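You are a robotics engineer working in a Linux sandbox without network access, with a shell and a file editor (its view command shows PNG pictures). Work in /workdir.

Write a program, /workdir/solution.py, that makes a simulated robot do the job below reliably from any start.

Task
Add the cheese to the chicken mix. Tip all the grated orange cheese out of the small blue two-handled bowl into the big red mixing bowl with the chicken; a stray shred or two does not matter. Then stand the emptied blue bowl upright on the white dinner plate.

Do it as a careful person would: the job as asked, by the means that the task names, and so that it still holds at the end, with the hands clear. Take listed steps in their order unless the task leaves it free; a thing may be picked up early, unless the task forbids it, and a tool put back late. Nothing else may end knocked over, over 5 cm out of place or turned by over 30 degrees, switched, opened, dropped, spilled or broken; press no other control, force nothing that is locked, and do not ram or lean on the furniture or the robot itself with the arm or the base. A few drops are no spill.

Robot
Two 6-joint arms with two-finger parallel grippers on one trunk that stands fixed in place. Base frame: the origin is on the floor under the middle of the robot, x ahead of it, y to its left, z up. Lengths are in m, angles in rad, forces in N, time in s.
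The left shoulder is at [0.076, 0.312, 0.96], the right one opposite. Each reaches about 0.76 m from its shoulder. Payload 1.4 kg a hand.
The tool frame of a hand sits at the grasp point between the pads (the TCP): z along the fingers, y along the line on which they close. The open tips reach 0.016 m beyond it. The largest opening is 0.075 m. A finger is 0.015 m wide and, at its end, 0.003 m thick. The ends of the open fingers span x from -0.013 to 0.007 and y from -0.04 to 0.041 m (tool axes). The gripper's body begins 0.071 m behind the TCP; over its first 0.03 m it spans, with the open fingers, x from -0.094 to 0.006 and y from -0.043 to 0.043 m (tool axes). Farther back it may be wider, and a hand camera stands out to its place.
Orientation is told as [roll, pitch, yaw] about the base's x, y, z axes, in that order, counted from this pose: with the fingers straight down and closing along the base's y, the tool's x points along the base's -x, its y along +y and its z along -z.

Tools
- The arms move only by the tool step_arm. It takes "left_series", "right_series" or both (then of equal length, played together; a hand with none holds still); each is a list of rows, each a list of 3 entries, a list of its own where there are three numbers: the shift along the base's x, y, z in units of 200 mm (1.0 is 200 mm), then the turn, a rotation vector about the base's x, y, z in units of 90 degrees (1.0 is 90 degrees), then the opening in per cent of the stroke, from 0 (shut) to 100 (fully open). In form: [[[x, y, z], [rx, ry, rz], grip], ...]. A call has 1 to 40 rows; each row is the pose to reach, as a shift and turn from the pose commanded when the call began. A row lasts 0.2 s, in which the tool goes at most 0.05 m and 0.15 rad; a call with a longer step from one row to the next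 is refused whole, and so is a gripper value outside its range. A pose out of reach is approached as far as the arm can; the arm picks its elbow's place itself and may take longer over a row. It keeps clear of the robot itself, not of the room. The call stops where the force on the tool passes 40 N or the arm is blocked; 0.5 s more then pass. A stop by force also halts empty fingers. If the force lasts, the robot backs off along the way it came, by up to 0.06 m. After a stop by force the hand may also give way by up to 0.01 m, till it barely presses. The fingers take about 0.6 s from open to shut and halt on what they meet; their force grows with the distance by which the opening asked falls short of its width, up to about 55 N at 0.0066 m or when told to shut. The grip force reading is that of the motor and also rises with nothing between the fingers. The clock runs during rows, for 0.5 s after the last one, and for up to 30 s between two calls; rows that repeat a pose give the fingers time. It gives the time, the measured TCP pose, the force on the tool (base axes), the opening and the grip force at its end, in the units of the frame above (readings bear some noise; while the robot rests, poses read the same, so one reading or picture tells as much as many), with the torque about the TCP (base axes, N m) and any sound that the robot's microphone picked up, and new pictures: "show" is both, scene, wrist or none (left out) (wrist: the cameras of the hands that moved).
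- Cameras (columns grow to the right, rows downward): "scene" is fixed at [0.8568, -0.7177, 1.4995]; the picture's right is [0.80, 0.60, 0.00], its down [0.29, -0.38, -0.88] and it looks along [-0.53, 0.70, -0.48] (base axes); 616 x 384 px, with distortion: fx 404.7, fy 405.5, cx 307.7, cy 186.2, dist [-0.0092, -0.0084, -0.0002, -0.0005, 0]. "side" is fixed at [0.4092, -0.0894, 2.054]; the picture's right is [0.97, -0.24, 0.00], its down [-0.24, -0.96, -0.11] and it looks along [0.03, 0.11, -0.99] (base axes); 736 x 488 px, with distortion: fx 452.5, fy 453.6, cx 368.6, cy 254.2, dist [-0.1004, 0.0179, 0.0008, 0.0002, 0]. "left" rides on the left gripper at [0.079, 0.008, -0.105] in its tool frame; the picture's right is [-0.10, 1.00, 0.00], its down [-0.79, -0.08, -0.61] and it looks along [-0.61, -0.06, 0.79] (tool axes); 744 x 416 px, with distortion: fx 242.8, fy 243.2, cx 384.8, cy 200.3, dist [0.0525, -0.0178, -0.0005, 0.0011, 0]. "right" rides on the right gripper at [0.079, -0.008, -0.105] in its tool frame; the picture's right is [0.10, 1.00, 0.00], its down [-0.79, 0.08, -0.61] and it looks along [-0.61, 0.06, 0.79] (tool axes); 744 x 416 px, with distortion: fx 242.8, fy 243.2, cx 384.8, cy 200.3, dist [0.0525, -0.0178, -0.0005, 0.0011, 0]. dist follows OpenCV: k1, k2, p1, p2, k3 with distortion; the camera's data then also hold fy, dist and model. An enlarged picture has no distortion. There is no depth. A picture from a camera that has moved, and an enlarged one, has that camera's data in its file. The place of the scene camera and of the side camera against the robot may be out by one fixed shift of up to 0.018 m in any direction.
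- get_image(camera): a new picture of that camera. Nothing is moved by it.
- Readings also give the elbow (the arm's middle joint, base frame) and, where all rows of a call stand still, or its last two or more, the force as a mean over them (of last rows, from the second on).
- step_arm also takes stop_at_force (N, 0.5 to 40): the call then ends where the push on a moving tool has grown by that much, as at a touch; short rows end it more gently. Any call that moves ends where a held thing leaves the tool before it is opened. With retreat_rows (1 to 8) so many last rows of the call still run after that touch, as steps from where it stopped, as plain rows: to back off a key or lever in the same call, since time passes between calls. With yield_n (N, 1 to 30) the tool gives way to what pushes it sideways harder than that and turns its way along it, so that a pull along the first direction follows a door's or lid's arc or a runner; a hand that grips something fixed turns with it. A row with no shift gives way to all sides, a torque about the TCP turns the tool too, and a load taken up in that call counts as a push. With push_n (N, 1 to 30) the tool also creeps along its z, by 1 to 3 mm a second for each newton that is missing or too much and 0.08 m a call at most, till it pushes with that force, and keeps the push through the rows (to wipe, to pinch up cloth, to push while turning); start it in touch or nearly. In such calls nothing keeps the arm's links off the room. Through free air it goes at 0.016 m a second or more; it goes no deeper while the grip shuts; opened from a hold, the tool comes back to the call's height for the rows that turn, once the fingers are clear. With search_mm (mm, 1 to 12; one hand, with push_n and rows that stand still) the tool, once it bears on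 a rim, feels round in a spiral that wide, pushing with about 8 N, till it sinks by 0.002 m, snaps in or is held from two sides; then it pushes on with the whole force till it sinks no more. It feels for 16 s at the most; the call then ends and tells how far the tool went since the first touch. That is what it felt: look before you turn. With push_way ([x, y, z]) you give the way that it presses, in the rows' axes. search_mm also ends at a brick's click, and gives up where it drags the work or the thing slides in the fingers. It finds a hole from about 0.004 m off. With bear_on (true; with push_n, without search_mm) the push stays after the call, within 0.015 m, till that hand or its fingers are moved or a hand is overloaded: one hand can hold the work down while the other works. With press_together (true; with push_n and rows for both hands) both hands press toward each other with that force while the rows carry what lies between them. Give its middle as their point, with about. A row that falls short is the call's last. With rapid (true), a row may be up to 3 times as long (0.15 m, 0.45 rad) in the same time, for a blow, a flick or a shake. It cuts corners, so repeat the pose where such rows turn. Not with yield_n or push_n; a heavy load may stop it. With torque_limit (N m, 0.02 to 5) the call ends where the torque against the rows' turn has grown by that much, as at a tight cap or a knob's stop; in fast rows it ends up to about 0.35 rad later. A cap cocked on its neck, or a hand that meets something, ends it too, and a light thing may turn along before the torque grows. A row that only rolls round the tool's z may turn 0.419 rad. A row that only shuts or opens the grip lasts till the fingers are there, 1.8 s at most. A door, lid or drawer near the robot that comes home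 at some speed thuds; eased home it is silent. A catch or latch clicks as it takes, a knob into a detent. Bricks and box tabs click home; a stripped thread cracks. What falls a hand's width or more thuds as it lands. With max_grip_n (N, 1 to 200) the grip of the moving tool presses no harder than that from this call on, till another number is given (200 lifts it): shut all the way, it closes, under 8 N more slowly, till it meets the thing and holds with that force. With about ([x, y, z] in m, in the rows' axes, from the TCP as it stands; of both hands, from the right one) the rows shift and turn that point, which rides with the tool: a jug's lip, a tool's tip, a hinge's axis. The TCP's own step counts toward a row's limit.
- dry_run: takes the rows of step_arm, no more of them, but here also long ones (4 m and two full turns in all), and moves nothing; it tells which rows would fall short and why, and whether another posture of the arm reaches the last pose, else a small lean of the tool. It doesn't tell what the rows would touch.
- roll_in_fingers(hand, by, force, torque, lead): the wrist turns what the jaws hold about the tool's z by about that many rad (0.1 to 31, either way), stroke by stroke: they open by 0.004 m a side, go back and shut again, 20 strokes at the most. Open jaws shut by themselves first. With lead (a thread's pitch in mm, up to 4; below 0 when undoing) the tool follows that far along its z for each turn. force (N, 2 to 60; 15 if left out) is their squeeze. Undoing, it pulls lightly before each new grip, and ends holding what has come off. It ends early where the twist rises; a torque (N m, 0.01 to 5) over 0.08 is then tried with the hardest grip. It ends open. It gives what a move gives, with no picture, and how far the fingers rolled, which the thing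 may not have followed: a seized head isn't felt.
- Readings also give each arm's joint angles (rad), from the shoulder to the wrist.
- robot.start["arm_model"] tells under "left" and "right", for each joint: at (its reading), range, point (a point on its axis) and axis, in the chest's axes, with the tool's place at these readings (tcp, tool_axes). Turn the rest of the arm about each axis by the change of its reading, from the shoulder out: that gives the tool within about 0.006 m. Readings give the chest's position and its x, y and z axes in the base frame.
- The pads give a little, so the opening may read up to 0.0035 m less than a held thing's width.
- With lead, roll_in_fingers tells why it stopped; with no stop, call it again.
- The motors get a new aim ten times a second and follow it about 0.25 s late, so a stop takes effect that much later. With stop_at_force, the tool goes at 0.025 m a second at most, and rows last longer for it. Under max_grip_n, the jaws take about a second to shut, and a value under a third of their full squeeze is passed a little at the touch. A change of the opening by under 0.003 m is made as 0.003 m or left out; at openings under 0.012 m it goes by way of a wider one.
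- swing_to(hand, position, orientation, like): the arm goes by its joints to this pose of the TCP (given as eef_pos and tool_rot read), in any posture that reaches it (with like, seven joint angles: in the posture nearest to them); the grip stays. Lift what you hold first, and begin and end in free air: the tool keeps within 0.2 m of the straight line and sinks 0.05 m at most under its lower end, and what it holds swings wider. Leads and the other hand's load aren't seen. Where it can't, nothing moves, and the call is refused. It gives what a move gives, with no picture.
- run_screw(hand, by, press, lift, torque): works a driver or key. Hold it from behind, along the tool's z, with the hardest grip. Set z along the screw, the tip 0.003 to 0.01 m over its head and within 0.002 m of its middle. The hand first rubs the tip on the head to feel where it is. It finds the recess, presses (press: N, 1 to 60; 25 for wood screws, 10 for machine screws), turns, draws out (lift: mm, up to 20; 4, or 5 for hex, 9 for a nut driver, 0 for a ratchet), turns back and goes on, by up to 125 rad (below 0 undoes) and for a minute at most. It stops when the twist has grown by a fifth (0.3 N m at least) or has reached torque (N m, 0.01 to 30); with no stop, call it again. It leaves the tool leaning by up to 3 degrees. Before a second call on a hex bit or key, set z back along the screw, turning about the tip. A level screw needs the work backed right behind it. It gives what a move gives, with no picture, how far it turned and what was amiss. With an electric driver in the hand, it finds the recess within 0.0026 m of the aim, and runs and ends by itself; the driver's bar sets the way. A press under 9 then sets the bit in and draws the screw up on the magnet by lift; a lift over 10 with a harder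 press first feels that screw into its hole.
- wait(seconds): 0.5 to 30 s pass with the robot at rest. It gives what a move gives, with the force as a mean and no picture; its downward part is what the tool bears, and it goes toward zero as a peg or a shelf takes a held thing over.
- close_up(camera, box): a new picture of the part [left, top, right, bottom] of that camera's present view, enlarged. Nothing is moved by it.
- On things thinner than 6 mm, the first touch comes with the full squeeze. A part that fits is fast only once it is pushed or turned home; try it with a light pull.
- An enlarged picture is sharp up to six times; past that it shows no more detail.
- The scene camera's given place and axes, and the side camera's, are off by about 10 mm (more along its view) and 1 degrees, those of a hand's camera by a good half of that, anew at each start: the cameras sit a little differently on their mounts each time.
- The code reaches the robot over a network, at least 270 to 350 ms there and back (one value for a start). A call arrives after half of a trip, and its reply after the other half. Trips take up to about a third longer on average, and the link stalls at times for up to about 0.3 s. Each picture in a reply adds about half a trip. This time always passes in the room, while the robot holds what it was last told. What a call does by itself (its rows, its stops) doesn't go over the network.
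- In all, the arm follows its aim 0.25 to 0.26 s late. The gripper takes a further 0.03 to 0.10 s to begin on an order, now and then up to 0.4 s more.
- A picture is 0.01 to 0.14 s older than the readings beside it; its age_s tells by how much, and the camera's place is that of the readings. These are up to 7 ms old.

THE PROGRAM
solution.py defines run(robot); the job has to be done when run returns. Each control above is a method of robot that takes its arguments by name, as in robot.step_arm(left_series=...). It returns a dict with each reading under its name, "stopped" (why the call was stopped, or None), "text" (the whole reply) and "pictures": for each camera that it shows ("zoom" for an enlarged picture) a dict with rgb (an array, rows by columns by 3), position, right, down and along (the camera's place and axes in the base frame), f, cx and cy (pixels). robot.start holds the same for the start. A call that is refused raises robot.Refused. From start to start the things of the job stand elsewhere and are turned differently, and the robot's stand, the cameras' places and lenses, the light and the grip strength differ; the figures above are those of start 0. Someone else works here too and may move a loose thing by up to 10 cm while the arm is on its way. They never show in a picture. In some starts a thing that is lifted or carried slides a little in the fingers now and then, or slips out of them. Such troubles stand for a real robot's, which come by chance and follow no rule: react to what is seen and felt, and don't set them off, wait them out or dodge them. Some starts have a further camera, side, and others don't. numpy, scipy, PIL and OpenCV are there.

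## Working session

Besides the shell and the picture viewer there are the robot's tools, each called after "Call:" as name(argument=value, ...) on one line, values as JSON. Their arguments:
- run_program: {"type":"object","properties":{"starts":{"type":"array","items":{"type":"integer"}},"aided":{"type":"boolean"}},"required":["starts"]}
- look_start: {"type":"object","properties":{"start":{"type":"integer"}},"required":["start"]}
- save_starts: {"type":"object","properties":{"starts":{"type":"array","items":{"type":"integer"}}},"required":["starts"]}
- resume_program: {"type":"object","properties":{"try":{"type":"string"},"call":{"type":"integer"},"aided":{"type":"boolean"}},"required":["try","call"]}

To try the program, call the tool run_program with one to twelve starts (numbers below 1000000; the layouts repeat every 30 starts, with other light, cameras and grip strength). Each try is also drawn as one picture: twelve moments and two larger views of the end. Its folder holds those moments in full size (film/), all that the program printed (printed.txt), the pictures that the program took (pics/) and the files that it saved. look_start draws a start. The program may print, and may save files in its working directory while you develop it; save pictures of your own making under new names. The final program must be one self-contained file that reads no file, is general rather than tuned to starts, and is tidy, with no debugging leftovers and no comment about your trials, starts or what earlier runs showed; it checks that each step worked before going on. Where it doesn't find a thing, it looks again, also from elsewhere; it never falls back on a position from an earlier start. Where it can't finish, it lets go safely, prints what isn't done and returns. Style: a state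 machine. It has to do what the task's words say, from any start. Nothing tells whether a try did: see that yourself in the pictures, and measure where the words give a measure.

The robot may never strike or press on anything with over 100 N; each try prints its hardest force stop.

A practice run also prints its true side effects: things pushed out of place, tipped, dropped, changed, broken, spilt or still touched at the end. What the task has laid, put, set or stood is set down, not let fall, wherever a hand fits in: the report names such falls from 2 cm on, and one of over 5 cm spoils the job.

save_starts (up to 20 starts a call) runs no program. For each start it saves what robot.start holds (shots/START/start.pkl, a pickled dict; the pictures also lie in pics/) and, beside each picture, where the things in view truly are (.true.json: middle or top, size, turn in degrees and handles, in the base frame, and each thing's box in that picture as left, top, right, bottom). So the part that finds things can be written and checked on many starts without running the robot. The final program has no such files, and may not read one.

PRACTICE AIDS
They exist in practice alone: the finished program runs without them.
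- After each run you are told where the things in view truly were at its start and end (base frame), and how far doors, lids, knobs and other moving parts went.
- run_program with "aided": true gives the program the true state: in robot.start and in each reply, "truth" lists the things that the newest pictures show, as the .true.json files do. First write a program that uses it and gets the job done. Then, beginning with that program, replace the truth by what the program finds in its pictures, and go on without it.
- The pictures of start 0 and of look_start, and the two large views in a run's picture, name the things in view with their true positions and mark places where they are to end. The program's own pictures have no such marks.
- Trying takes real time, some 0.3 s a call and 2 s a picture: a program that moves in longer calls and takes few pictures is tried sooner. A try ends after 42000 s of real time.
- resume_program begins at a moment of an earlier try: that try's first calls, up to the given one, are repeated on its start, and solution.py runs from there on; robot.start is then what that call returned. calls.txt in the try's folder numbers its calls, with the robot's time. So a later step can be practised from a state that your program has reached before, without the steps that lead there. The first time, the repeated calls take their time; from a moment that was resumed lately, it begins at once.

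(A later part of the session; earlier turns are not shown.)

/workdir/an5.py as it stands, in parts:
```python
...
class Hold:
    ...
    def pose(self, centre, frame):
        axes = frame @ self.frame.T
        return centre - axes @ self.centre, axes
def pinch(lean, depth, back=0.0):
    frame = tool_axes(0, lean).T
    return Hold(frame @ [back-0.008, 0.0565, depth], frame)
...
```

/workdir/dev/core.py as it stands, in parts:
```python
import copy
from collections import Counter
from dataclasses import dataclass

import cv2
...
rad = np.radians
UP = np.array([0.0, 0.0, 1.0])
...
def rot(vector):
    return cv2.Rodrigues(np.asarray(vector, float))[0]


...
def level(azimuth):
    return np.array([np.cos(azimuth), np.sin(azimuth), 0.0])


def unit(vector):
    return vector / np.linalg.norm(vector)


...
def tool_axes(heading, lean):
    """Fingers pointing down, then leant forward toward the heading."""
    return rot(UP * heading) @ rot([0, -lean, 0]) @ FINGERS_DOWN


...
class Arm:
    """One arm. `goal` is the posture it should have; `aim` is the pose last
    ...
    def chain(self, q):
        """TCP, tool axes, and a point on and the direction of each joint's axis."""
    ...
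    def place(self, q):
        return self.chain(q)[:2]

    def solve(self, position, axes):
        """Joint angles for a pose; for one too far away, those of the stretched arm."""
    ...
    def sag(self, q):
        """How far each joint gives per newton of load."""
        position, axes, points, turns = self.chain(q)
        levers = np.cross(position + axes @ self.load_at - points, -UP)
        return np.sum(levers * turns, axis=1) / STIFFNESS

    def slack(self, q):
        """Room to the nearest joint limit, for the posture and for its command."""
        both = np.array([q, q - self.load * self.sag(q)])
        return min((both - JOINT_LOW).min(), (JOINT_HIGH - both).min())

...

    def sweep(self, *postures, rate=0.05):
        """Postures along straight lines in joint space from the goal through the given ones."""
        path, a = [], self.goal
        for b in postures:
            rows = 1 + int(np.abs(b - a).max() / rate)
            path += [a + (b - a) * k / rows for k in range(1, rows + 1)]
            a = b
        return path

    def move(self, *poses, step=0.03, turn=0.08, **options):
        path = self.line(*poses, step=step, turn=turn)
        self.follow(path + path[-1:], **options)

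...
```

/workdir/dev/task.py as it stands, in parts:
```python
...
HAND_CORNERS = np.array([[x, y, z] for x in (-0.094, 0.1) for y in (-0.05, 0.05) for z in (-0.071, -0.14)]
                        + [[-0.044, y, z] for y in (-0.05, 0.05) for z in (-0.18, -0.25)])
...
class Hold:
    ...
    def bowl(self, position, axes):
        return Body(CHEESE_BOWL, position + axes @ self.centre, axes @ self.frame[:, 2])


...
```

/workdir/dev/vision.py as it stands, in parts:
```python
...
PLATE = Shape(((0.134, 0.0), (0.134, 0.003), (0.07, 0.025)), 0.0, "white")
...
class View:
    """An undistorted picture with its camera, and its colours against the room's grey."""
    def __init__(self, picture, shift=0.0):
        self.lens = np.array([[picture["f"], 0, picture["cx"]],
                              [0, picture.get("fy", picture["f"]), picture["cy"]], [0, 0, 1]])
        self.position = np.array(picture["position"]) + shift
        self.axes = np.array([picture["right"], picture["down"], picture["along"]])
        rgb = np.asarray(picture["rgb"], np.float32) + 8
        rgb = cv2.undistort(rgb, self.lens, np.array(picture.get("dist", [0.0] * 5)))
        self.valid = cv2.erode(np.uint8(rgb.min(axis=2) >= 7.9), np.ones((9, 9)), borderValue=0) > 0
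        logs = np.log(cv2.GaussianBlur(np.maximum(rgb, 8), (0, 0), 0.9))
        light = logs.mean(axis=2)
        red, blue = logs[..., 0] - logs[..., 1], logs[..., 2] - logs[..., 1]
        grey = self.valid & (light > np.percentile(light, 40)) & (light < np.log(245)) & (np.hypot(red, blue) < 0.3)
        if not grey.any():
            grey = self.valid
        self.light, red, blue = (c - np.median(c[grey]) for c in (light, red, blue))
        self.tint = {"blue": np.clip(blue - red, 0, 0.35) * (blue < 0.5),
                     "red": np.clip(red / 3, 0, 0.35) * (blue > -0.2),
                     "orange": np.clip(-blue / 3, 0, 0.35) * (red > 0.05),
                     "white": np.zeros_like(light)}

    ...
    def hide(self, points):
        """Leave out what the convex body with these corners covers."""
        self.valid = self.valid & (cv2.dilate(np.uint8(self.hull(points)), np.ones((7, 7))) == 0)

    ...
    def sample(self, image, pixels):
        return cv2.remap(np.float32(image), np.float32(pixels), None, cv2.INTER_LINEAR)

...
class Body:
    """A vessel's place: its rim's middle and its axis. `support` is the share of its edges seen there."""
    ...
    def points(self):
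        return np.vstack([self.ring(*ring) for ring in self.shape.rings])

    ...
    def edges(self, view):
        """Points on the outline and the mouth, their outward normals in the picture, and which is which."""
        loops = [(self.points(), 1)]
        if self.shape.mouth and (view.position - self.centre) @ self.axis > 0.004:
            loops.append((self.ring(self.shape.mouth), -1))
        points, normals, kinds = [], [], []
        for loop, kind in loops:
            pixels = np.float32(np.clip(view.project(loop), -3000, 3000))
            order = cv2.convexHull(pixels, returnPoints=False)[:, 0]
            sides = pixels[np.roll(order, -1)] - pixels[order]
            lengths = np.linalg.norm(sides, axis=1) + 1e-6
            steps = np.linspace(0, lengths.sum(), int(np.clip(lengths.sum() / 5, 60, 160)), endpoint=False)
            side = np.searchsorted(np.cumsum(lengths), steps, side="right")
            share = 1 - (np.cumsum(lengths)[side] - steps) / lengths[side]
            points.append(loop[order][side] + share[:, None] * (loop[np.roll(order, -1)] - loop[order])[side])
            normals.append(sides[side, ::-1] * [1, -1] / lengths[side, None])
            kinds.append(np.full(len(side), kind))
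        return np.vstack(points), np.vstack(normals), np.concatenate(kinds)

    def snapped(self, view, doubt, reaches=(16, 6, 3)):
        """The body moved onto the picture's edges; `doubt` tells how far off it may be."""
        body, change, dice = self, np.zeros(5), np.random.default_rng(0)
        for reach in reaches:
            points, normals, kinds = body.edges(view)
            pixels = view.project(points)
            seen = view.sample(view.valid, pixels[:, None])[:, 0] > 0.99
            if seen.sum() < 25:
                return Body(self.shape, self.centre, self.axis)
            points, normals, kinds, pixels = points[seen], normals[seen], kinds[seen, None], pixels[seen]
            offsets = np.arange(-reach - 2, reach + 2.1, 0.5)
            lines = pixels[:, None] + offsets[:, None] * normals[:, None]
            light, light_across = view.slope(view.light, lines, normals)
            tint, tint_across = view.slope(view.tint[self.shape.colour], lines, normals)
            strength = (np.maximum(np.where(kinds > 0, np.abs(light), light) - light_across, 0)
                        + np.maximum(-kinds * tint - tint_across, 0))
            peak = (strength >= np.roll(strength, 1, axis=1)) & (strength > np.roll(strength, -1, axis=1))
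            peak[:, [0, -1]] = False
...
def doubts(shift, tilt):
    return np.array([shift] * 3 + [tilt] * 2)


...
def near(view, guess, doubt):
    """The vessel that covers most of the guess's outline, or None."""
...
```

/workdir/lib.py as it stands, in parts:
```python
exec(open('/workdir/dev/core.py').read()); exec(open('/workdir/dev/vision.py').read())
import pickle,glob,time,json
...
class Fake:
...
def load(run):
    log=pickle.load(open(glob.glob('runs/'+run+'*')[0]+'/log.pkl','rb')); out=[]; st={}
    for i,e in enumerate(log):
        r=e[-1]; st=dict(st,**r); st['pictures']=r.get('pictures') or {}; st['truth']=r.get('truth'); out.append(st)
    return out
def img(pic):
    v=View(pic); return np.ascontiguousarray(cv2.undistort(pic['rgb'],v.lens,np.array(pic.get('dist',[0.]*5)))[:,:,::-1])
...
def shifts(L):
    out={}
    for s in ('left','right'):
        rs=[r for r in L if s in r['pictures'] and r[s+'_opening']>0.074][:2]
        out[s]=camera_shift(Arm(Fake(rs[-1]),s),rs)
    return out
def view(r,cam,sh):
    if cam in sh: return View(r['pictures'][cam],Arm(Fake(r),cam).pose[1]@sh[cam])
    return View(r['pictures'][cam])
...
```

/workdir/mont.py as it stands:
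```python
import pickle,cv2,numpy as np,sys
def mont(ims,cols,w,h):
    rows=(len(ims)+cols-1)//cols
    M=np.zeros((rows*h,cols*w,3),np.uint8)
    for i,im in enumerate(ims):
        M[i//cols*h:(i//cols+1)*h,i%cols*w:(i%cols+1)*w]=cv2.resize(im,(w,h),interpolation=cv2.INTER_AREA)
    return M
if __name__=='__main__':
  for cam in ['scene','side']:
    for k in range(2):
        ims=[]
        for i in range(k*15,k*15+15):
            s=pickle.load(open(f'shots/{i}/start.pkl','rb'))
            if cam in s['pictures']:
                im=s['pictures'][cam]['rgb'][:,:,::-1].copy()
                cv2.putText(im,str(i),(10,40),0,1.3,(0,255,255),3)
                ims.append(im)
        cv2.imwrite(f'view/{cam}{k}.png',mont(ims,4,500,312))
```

View /workdir/view/a.png

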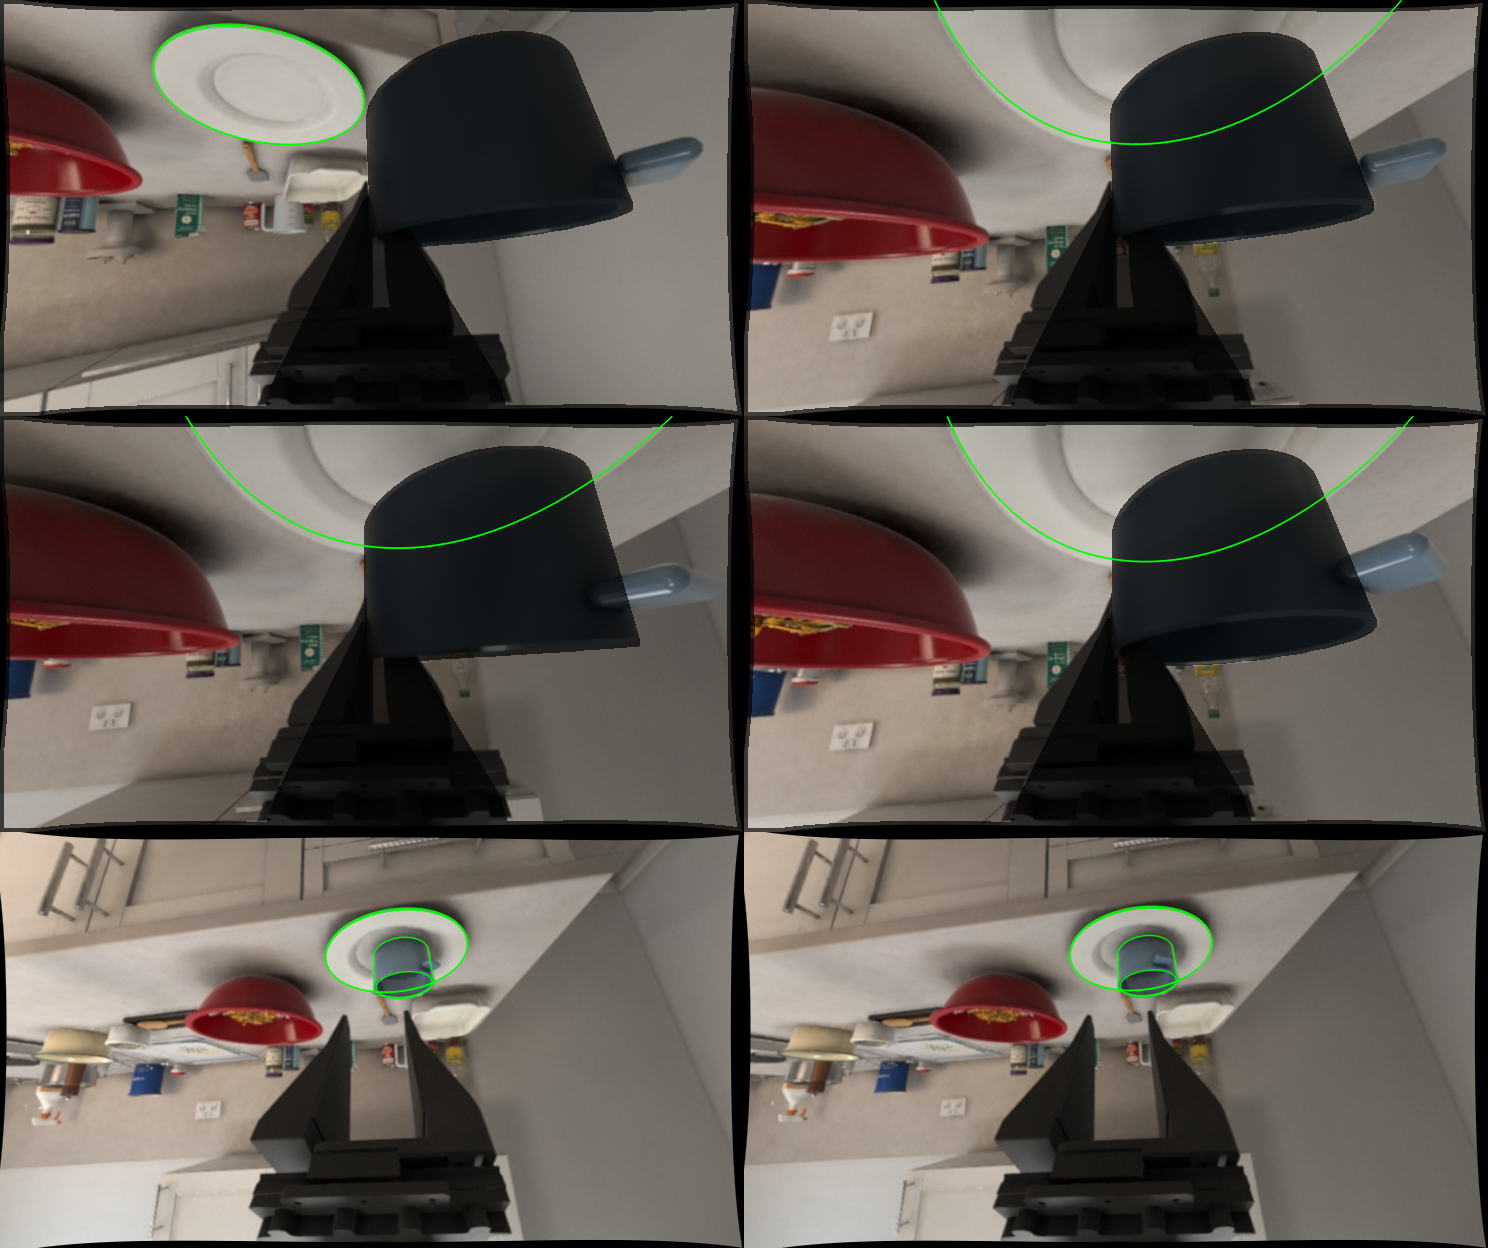

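```bash
cd /workdir; cat runs/017_start0/printed.txt | cut -c1-190 | sed -n '28,75p'; ls runs/*/pics/*zoom*.png; cat an5.py | head -20
```

```text
   33 inspect_hold r c [ 2 56 12] depth 12 lean 32 side 1 open 4.0 W 4.9/4.2 err [ 6 -1 -2] tilt 73
   !! 34 step_arm None ['row 10 (row 10: the arm would meet the other arm; short by 0.027 m and 0.087 rad)']
inspect: left hand out of reach, approached as far as the arm can
== 35 recover t 83
   35 let_go l W -0.0 miss [1 1 0]
== 38 carry_on t 91
   39 inspect_hold r c [ 3 56 11] depth 11 lean 32 side 1 open 4.0 W 4.2/4.2 err [ 7 -1 -2] tilt 73
== 39 pour t 92
   40 sighting red at [ 563   19 1001] ax [ 1. -3.] sup 0.87 err [ -8   2 -21]
   40 watch_mixing_bowl (np.False_, 'red at [ 571   22 1022] ax [0. 0.] sup 0.90 err [1 2 0]')
   42 inspect_hold r c [ 5 58  6] depth 6 lean 33 side 2 open 3.6 W 3.5/4.2 err [ 3  0 -2] tilt 3
== 42 carry_on t 101
   43 inspect_hold r c [ 5 58  6] depth 6 lean 33 side 2 open 3.6 W 3.6/4.2 err [ 3  1 -2] tilt 3
== 43 set_back t 102
   47 let_go r W -0.3 miss [1 2 3]
== 50 find t 122
   51 sighting red at [ 569   22 1020] ax [ 1. -1.] sup 0.90 err [-3  3 -2]
   51 locate red at [ 572   20 1022] ax [0. 0.] sup 0.90 err [2 0 0]
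   52 sighting blue at [ 482 -298  971] ax [-0. -1.] sup 0.78 err [  5   5 -11]
   52 locate blue at [ 485 -301  982] ax [0. 0.] sup 0.78 err [8 1 0]
== 52 pick t 124
   52 easiest_grip (array([-40.,  45.]), 'az -0', 'handles 115', 117.0)
   54 sight_bowl r blue at [ 479 -302  974] ax [ 2. -1.] sup 0.80 err [ 1  1 -8] miss [-2  0  2]
   54 easiest_grip (array([-35.,  45.]), 'az -0', 'handles 120', 117.0)
   58 sight_bowl r blue at [ 479 -303  979] ax [ 1. -1.] sup 0.79 err [ 1  0 -3] miss [0 0 1]
   60 sight_bowl r blue at [ 481 -304  979] ax [ 2. -1.] sup 0.74 err [ 3 -1 -3] miss [1 0 1]
   64 inspect_hold r c [-4 54 26] depth 26 lean 43 side 0 open 7.2 W -0.4/0.0 err [ 3 -1  0] tilt 0
== 66 carry_on t 151
   67 inspect_hold r c [-4 54 26] depth 26 lean 42 side 0 open 7.2 W 4.2/5.3 err [3 1 0] tilt 1
== 67 pour t 152
   68 sighting red at [ 562   19 1001] ax [ 1. -3.] sup 0.83 err [ -9   2 -21]
   68 watch_mixing_bowl (np.False_, 'red at [ 572   20 1022] ax [0. 0.] sup 0.90 err [2 0 0]')
   70 inspect_hold r c [-3 55 25] depth 25 lean 43 side 0 open 7.2 W 3.5/5.3 err [2 1 1] tilt 1
   71 sighting red at [ 563   18 1000] ax [ 1. -3.] sup 0.83 err [ -8   1 -22]
   71 watch_mixing_bowl (np.False_, 'red at [ 572   20 1022] ax [0. 0.] sup 0.90 err [2 0 0]')
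   71 steepest_tilt 134 short [np.float64(0.0), np.float64(0.0), np.float64(0.0)]
== 74 inspect t 182
   76 inspect_hold r c [-4 55 31] depth 31 lean 42 side -1 open 4.8 W 5.0/4.2 err [-3 -4 -2] tilt 75
   79 cheese_in 0.0
== 80 carry_on t 196
   81 inspect_hold r c [-4 55 31] depth 31 lean 41 side -1 open 4.8 W 5.0/4.2 err [-3 -5 -2] tilt 75
== 81 hand_over t 197
   83 inspect_hold r c [ 2 56 25] depth 25 lean 28 side -1 open 4.8 W 3.9/4.2 err [-1 -1  1] tilt 29
   85 sight_bowl l blue at [ 284   -2 1117] ax [-26. -12.] sup 0.63 err [14 -4  6] miss [ 1  2 -2]
   88 sight_bowl l blue at [ 282    2 1120] ax [-26. -12.] sup 0.63 err [13  1  8] miss [0 0 1]
   90 sight_bowl l blue at [ 281    0 1120] ax [-26. -12.] sup 0.61 err [12 -1  8] miss [ 0 -1 -1]
   94 inspect_hold l c [-6 54 26] depth 26 lean 42 side 0 open 8.4 W -0.4/0.0 err [ 7 -2 10] tilt 28
   98 let_go r W -0.1 miss [ 4 -7 -1]
runs/004_start0/pics/001_zoom.png
runs/004_start0/pics/002_zoom.png
runs/004_start0/pics/006_zoom.png
runs/004_start0/pics/009_zoom.png
runs/005_start0/pics/004_zoom.png
runs/005_start0/pics/005_zoom.png
runs/005_start0/pics/008_zoom.png
runs/005_start0/pics/009_zoom.png
runs/005_start0/pics/012_zoom.png
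runs/005_start0/pics/013_zoom.png
runs/006_start0/pics/008_zoom.png
runs/006_start0/pics/010_zoom.png
runs/006_start0/pics/013_zoom.png
runs/006_start0/pics/017_zoom.png
runs/006_start0/pics/019_zoom.png
runs/006_start0/pics/021_zoom.png
runs/006_start0/pics/023_zoom.png
runs/006_start0/pics/025_zoom.png
runs/006_start0/pics/027_zoom.png
runs/006_start0/pics/029_zoom.png
runs/010_start0/pics/011_zoom.png
runs/010_start0/pics/032_zoom.png
runs/010_start0/pics/034_zoom.png
runs/010_start4/pics/011_zoom.png
runs/010_start4/pics/032_zoom.png
runs/010_start4/pics/035_zoom.png
runs/014_start0/pics/077_zoom.png
runs/017_start0/pics/105_zoom.png
runs/017_start4/pics/115_zoom.png
from lib import *
s,_=shot(0); A=Arm(Fake(s),'right'); L=Arm(Fake(s),'left')
@dataclass
class Hold:
    centre: np.ndarray
    frame: np.ndarray
    def pose(self, centre, frame):
        axes = frame @ self.frame.T
        return centre - axes @ self.centre, axes
def pinch(lean, depth, back=0.0):
    frame = tool_axes(0, lean).T
    return Hold(frame @ [back-0.008, 0.0565, depth], frame)
def load(a,h,w): a.load=w; a.load_at=h.centre-0.04*h.frame[:,2]
def margins(a,q): return np.round(np.minimum(q-JOINT_LOW,JOINT_HIGH-q),2)
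if __name__=='__main__':
  for C in ([0.26,0,1.11],[0.28,0,1.14],[0.30,0,1.15],[0.28,-0.03,1.14],[0.30,-0.04,1.14]):
    for tilt in (15,25):
      for hr in (80,90,100):
        M=rot([0,-rad(tilt),0])@rot(UP*rad(hr)); C=np.array(C); o=[]
        for lean in (30,42,55):
```

```bash
cd /workdir; cat runs/017_start0/printed.txt | cut -c1-190 | sed -n '75,84p'; cat > t8.py <<'E'
from lib import *
exec(open('dev/task.py').read())
ims=[]
for run in ('014_start0','017_start0','017_start4'):
    L=load(run)
    for r in L:
        if 'zoom' in r['pictures']:
            p=r['pictures']['zoom']; v=View(p); im=img(p); print(run,im.shape)
            rgb=cv2.GaussianBlur(np.float32(p['rgb'])+8,(0,0),1.5); w=np.log(rgb[...,0]/rgb[...,2])
            ims+= [cv2.resize(im,(500,440)),cv2.resize(cv2.applyColorMap(np.uint8(np.clip(128+w*160,0,255)),cv2.COLORMAP_JET),(500,440))]
cv2.imwrite('view/a.png',mont(ims,2,500,440))
E
python t8.py
```

```text
   98 let_go r W -0.1 miss [ 4 -7 -1]
   !! 100 step_arm None ['row 9 (row 9: the arm would meet the other arm; short by 0.005 m and 0.0 rad)']
hand_over: right hand out of reach, approached as far as the arm can
== 101 recover t 238
   101 let_go r W 0.0 miss [1 0 0]
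   !! 103 step_arm None ['row 1 (row 1: the arm would meet the other arm; short by 0.004 m and 0.0 rad)']
recover: right hand out of reach, approached as far as the arm can
== 104 recover t 242
   104 let_go r W 0.0 miss [1 0 0]
   !! 106 step_arm None ['row 1 (row 1: the arm would meet the other arm; short by 0.004 m and 0.0 rad)']
014_start0 (417, 744, 3)
017_start0 (417, 744, 3)
017_start4 (417, 744, 3)
```

View /workdir/view/a.png

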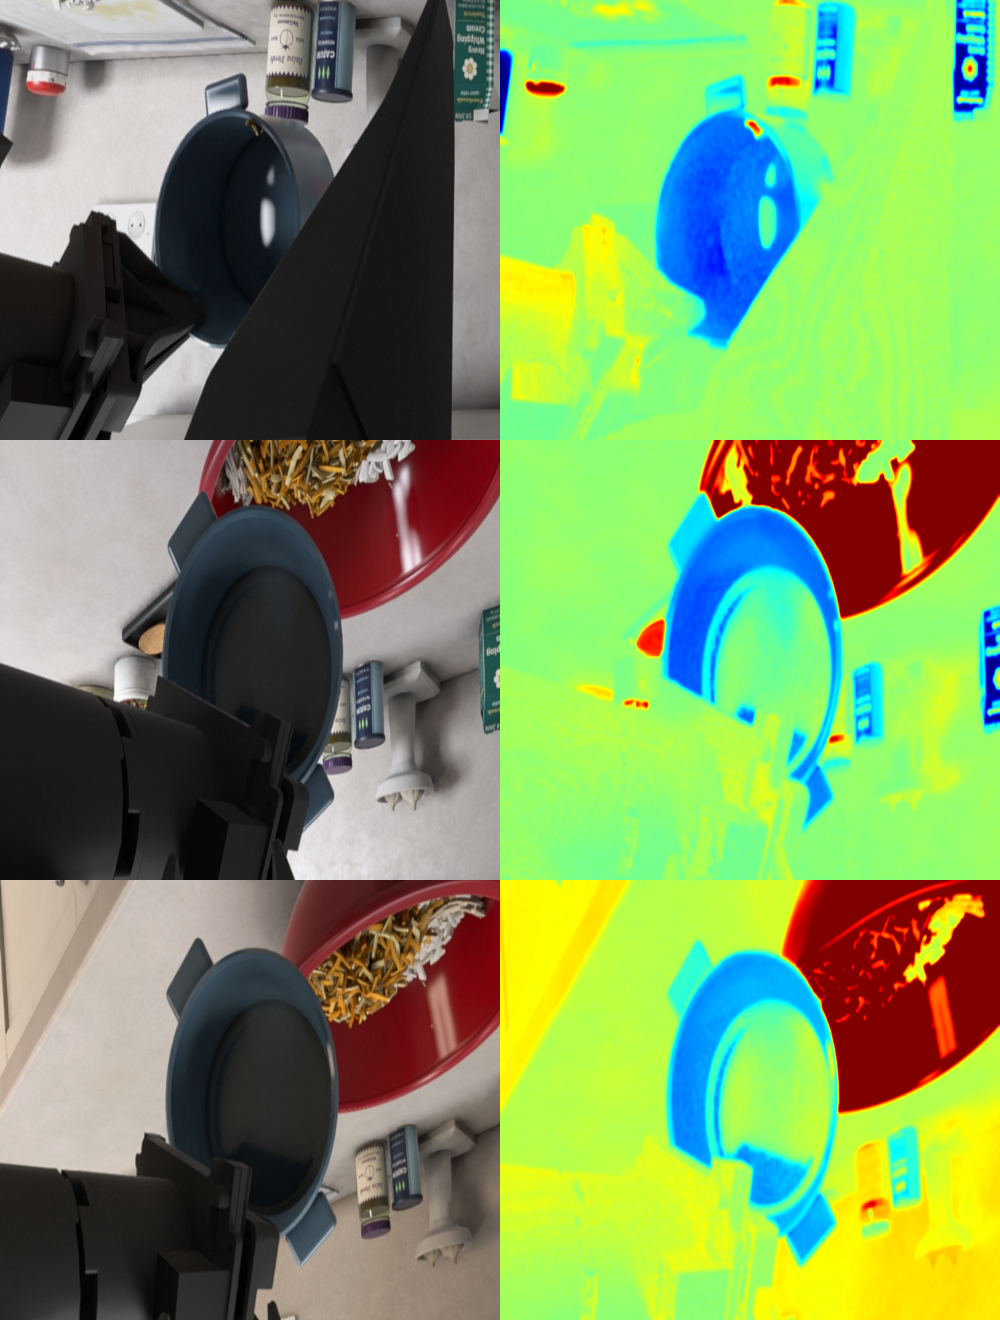

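```bash
cd /workdir; cat > an10.py <<'E'
from an5 import *
def gap(A,q): return np.linalg.norm(A.place(q-A.load*A.sag(q))[0]-A.place(q)[0])
def wristpts(A,q):
    p,R,pts,_=A.chain(q); return np.vstack([np.linspace(pts[2],pts[3],6),np.linspace(pts[3],pts[4],3),np.linspace(pts[4],p-0.07*R[:,2]-0.044*R[:,0],4),[p+R@[0.079,0,-0.105]],np.linspace(p,p-0.07*R[:,2],3)])
def dist(qa,ql): a,b=wristpts(A,qa),wristpts(L,ql); return np.linalg.norm(a[:,None]-b,axis=2).min()
for C,hd,lam,tilt,W in (([0.42,0.02,1.15],30,20,70,([0.32,0.093,1.243],-40,53)),([0.50,-0.08,1.15],30,20,76,([0.30,0.086,1.235],-40,53)),([0.47,-0.06,1.15],30,20,76,([0.29,0.086,1.235],-40,53)),([0.46,-0.08,1.15],25,20,76,([0.29,0.086,1.235],-45,53)),([0.46,-0.08,1.15],20,20,76,([0.29,0.086,1.235],-50,53))):
    C=np.array(C); u=level(rad(90+lam)); M=rot(UP*rad(hd))@rot(np.cross(UP,u)*rad(tilt)); o=[]
    R=tool_axes(rad(W[1]),rad(W[2])); ql=L.solve(np.array(W[0]),R); eye=W[0]+R@[0.079,0.008,-0.105]; d=eye-C
    for lean in (28,36,45,52):
        h=pinch(rad(lean),0.025); load(A,h,4.2); q=A.solve(*h.pose(C,M)); o.append('%.2f/%.0f/%.0f'%(A.slack(q),1000*gap(A,q),1000*dist(q,ql)))
    c=(C-eye)@R; 
    print(C,o,'L slack %.2f'%L.slack(ql),'dist %.2f off axis %.0f'%(np.linalg.norm(d),np.degrees(np.arccos(unit(d)@M[:,2]))),'in tool',np.round(np.degrees(np.arctan2(c[0],c[2]))),np.round(np.degrees(np.arctan2(c[1],c[2]))), np.round(unit(d)@M,2))
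print('hand-over')
C=np.array([0.27,0,1.12]); ax=rot([0,rad(-25),0]); M=ax@rot(UP*np.pi/2); M2=ax@rot(-UP*np.pi/2)
for gl in (28,36,45,52):
  for tl in (45,48,52):
    h=pinch(rad(gl),0.025); p,R=h.pose(C,M); ql=L.solve(*pinch(rad(tl),0.03).pose(C,M2)); A.load=0
    qs=[A.solve(p,R),A.solve(p+0.06*M[:,2],R),A.solve(p-0.07*R[:,2],R),A.solve(p-0.11*R[:,2],R)]
    print(gl,tl,['%.2f/%.0f'%(A.slack(q),1000*dist(q,ql)) for q in qs],'L %.2f'%L.slack(ql), 'L pre %.2f %.0f'%(L.slack(L.solve(*pinch(rad(tl),-0.045).pose(C,M2))),1000*dist(qs[0],L.solve(*pinch(rad(tl),-0.045).pose(C,M2)))))
E
python an10.py
```

```text
[0.42 0.02 1.15] ['0.29/23/41', '0.41/24/59', '0.57/28/80', '0.70/32/93'] L slack 0.21 dist 0.27 off axis 0 in tool -17.0 0.0 [-0. -0.  1.]
[ 0.5  -0.08  1.15] ['0.56/29/140', '0.71/33/154', '0.82/38/175', '0.80/43/194'] L slack 0.25 dist 0.40 off axis 2 in tool -25.0 -1.0 [0.01 0.03 1.  ]
[ 0.47 -0.06  1.15] ['0.47/26/113', '0.62/30/129', '0.80/35/151', '0.78/39/170'] L slack 0.24 dist 0.37 off axis 1 in tool -24.0 -1.0 [0.01 0.02 1.  ]
[ 0.46 -0.08  1.15] ['0.39/23/119', '0.54/26/134', '0.71/31/156', '0.77/35/175'] L slack 0.24 dist 0.38 off axis 1 in tool -24.0 -1.0 [0.01 0.02 1.  ]
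[ 0.46 -0.08  1.15] ['0.29/21/112', '0.43/24/124', '0.60/28/144', '0.74/32/163'] L slack 0.23 dist 0.38 off axis 3 in tool -24.0 3.0 [-0.04  0.    1.  ]
hand-over
28 45 ['0.37/113', '0.07/114', '0.11/119', '-0.10/127'] L 0.91 L pre 0.63 114
28 48 ['0.37/113', '0.07/114', '0.11/120', '-0.10/129'] L 0.96 L pre 0.70 114
28 52 ['0.37/114', '0.07/114', '0.11/122', '-0.10/132'] L 0.95 L pre 0.78 114
36 45 ['0.53/113', '0.28/114', '0.30/123', '0.14/132'] L 0.91 L pre 0.63 114
36 48 ['0.53/114', '0.28/114', '0.30/124', '0.14/134'] L 0.96 L pre 0.70 114
36 52 ['0.53/114', '0.28/114', '0.30/126', '0.14/138'] L 0.95 L pre 0.78 114
45 45 ['0.70/114', '0.48/114', '0.48/127', '0.33/139'] L 0.91 L pre 0.63 114
45 48 ['0.70/114', '0.48/114', '0.48/129', '0.33/141'] L 0.96 L pre 0.70 114
45 52 ['0.70/114', '0.48/114', '0.48/130', '0.33/144'] L 0.95 L pre 0.78 114
52 45 ['0.84/114', '0.62/114', '0.61/129', '0.46/144'] L 0.91 L pre 0.63 114
52 48 ['0.84/114', '0.62/114', '0.61/129', '0.46/147'] L 0.96 L pre 0.70 114
52 52 ['0.84/114', '0.62/114', '0.61/129', '0.46/150'] L 0.95 L pre 0.78 114
```

```bash
cd /workdir; cp -r dev dev_017; python - <<'E'
import re
p='dev/core.py'; s=open(p).read()
a=s.index('    def sweep('); b=s.index('    def move(')
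s=s[:a]+s[b:]
s=s.replace("from collections import Counter\n","from collections import Counter\nfrom contextlib import suppress\n")
open(p,'w').write(s)

p='dev/vision.py'; s=open(p).read()
s=s.replace('''        self.tint = {"blue"''','''        self.warmth = red - blue
        self.tint = {"blue"''')
s=s.replace("int(np.clip(lengths.sum() / 5, 60, 160))","int(max(lengths.sum() / 5, 60))")
s=s.replace('''            seen = view.sample(view.valid, pixels[:, None])[:, 0] > 0.99
            if seen.sum() < 25:
                return Body(self.shape, self.centre, self.axis)
''','''            seen = np.flatnonzero(view.sample(view.valid, pixels[:, None])[:, 0] > 0.99)
            if len(seen) < 25:
                return Body(self.shape, self.centre, self.axis)
            seen = seen[::1 + len(seen) // 300]
''')
open(p,'w').write(s)
E
cat > t9.py <<'E'
from lib import *
exec(open('dev/task.py').read())
L=load('017_start4'); sh=shifts(L); ims=[]
P=np.array([0.588,0.343,0.935])
for i in (118,162,228):
    r=L[i]; a=Arm(Fake(r),'left'); v=view(r,'left',sh); p,R=a.pose; h=pinch(rad(40),0.02)
    b=near(v,h.bowl(p,R),doubts(0.008,0.08)); v.hide(b.points()); v.hide(p+np.array([[0,0,0.02],*HAND_CORNERS[:4]*[0.5,1,1]])@R.T)
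    o=[]
    for off in ([0,0,0],[0.015,0,0],[-0.015,0,0],[0,0.015,0],[0,-0.015,0],[0.04,0,0],[-0.04,0,0],[0,0.04,0],[0,-0.04,0],[0.07,0.07,0]):
        g=Body(PLATE,P+off,UP).snapped(v,doubts(0.012,0.03),(24,10,4,3)); o.append('%s->%s %.2f'%(np.round(np.array(off[:2])*1000),np.round((g.centre-P)*1000),g.support))
    print(i,*o,sep='\n   ')
E
python t9.py
```

```text
118
   [0 0]->[5. 2. 4.] 0.87
   [15.  0.]->[5. 2. 4.] 0.87
   [-15.   0.]->[4. 2. 4.] 0.87
   [ 0. 15.]->[5. 2. 4.] 0.88
   [  0. -15.]->[6. 1. 4.] 0.87
   [40.  0.]->[7. 1. 4.] 0.86
   [-40.   0.]->[2. 3. 4.] 0.87
   [ 0. 40.]->[ 25.  33. -26.] 0.53
   [  0. -40.]->[-13. -52.   5.] 0.21
   [70. 70.]->[71. 66.  4.] 0.03
162
   [0 0]->[5. 1. 4.] 0.87
   [15.  0.]->[7. 1. 4.] 0.87
   [-15.   0.]->[4. 2. 4.] 0.87
   [ 0. 15.]->[5. 1. 4.] 0.86
   [  0. -15.]->[5. 1. 4.] 0.86
   [40.  0.]->[9. 0. 4.] 0.86
   [-40.   0.]->[1. 3. 5.] 0.87
   [ 0. 40.]->[ 20.  30. -24.] 0.54
   [  0. -40.]->[-20. -56.   8.] 0.26
   [70. 70.]->[70. 68.  5.] 0.04
228
   [0 0]->[4. 1. 4.] 0.88
   [15.  0.]->[5. 1. 4.] 0.88
   [-15.   0.]->[4. 2. 4.] 0.88
   [ 0. 15.]->[4. 2. 4.] 0.88
   [  0. -15.]->[5. 1. 4.] 0.88
   [40.  0.]->[6. 1. 4.] 0.87
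   [-40.   0.]->[1. 2. 4.] 0.88
   [ 0. 40.]->[ 24.  31. -27.] 0.58
   [  0. -40.]->[ -9. -52.   5.] 0.22
   [70. 70.]->[50. 91. 17.] 0.49
```

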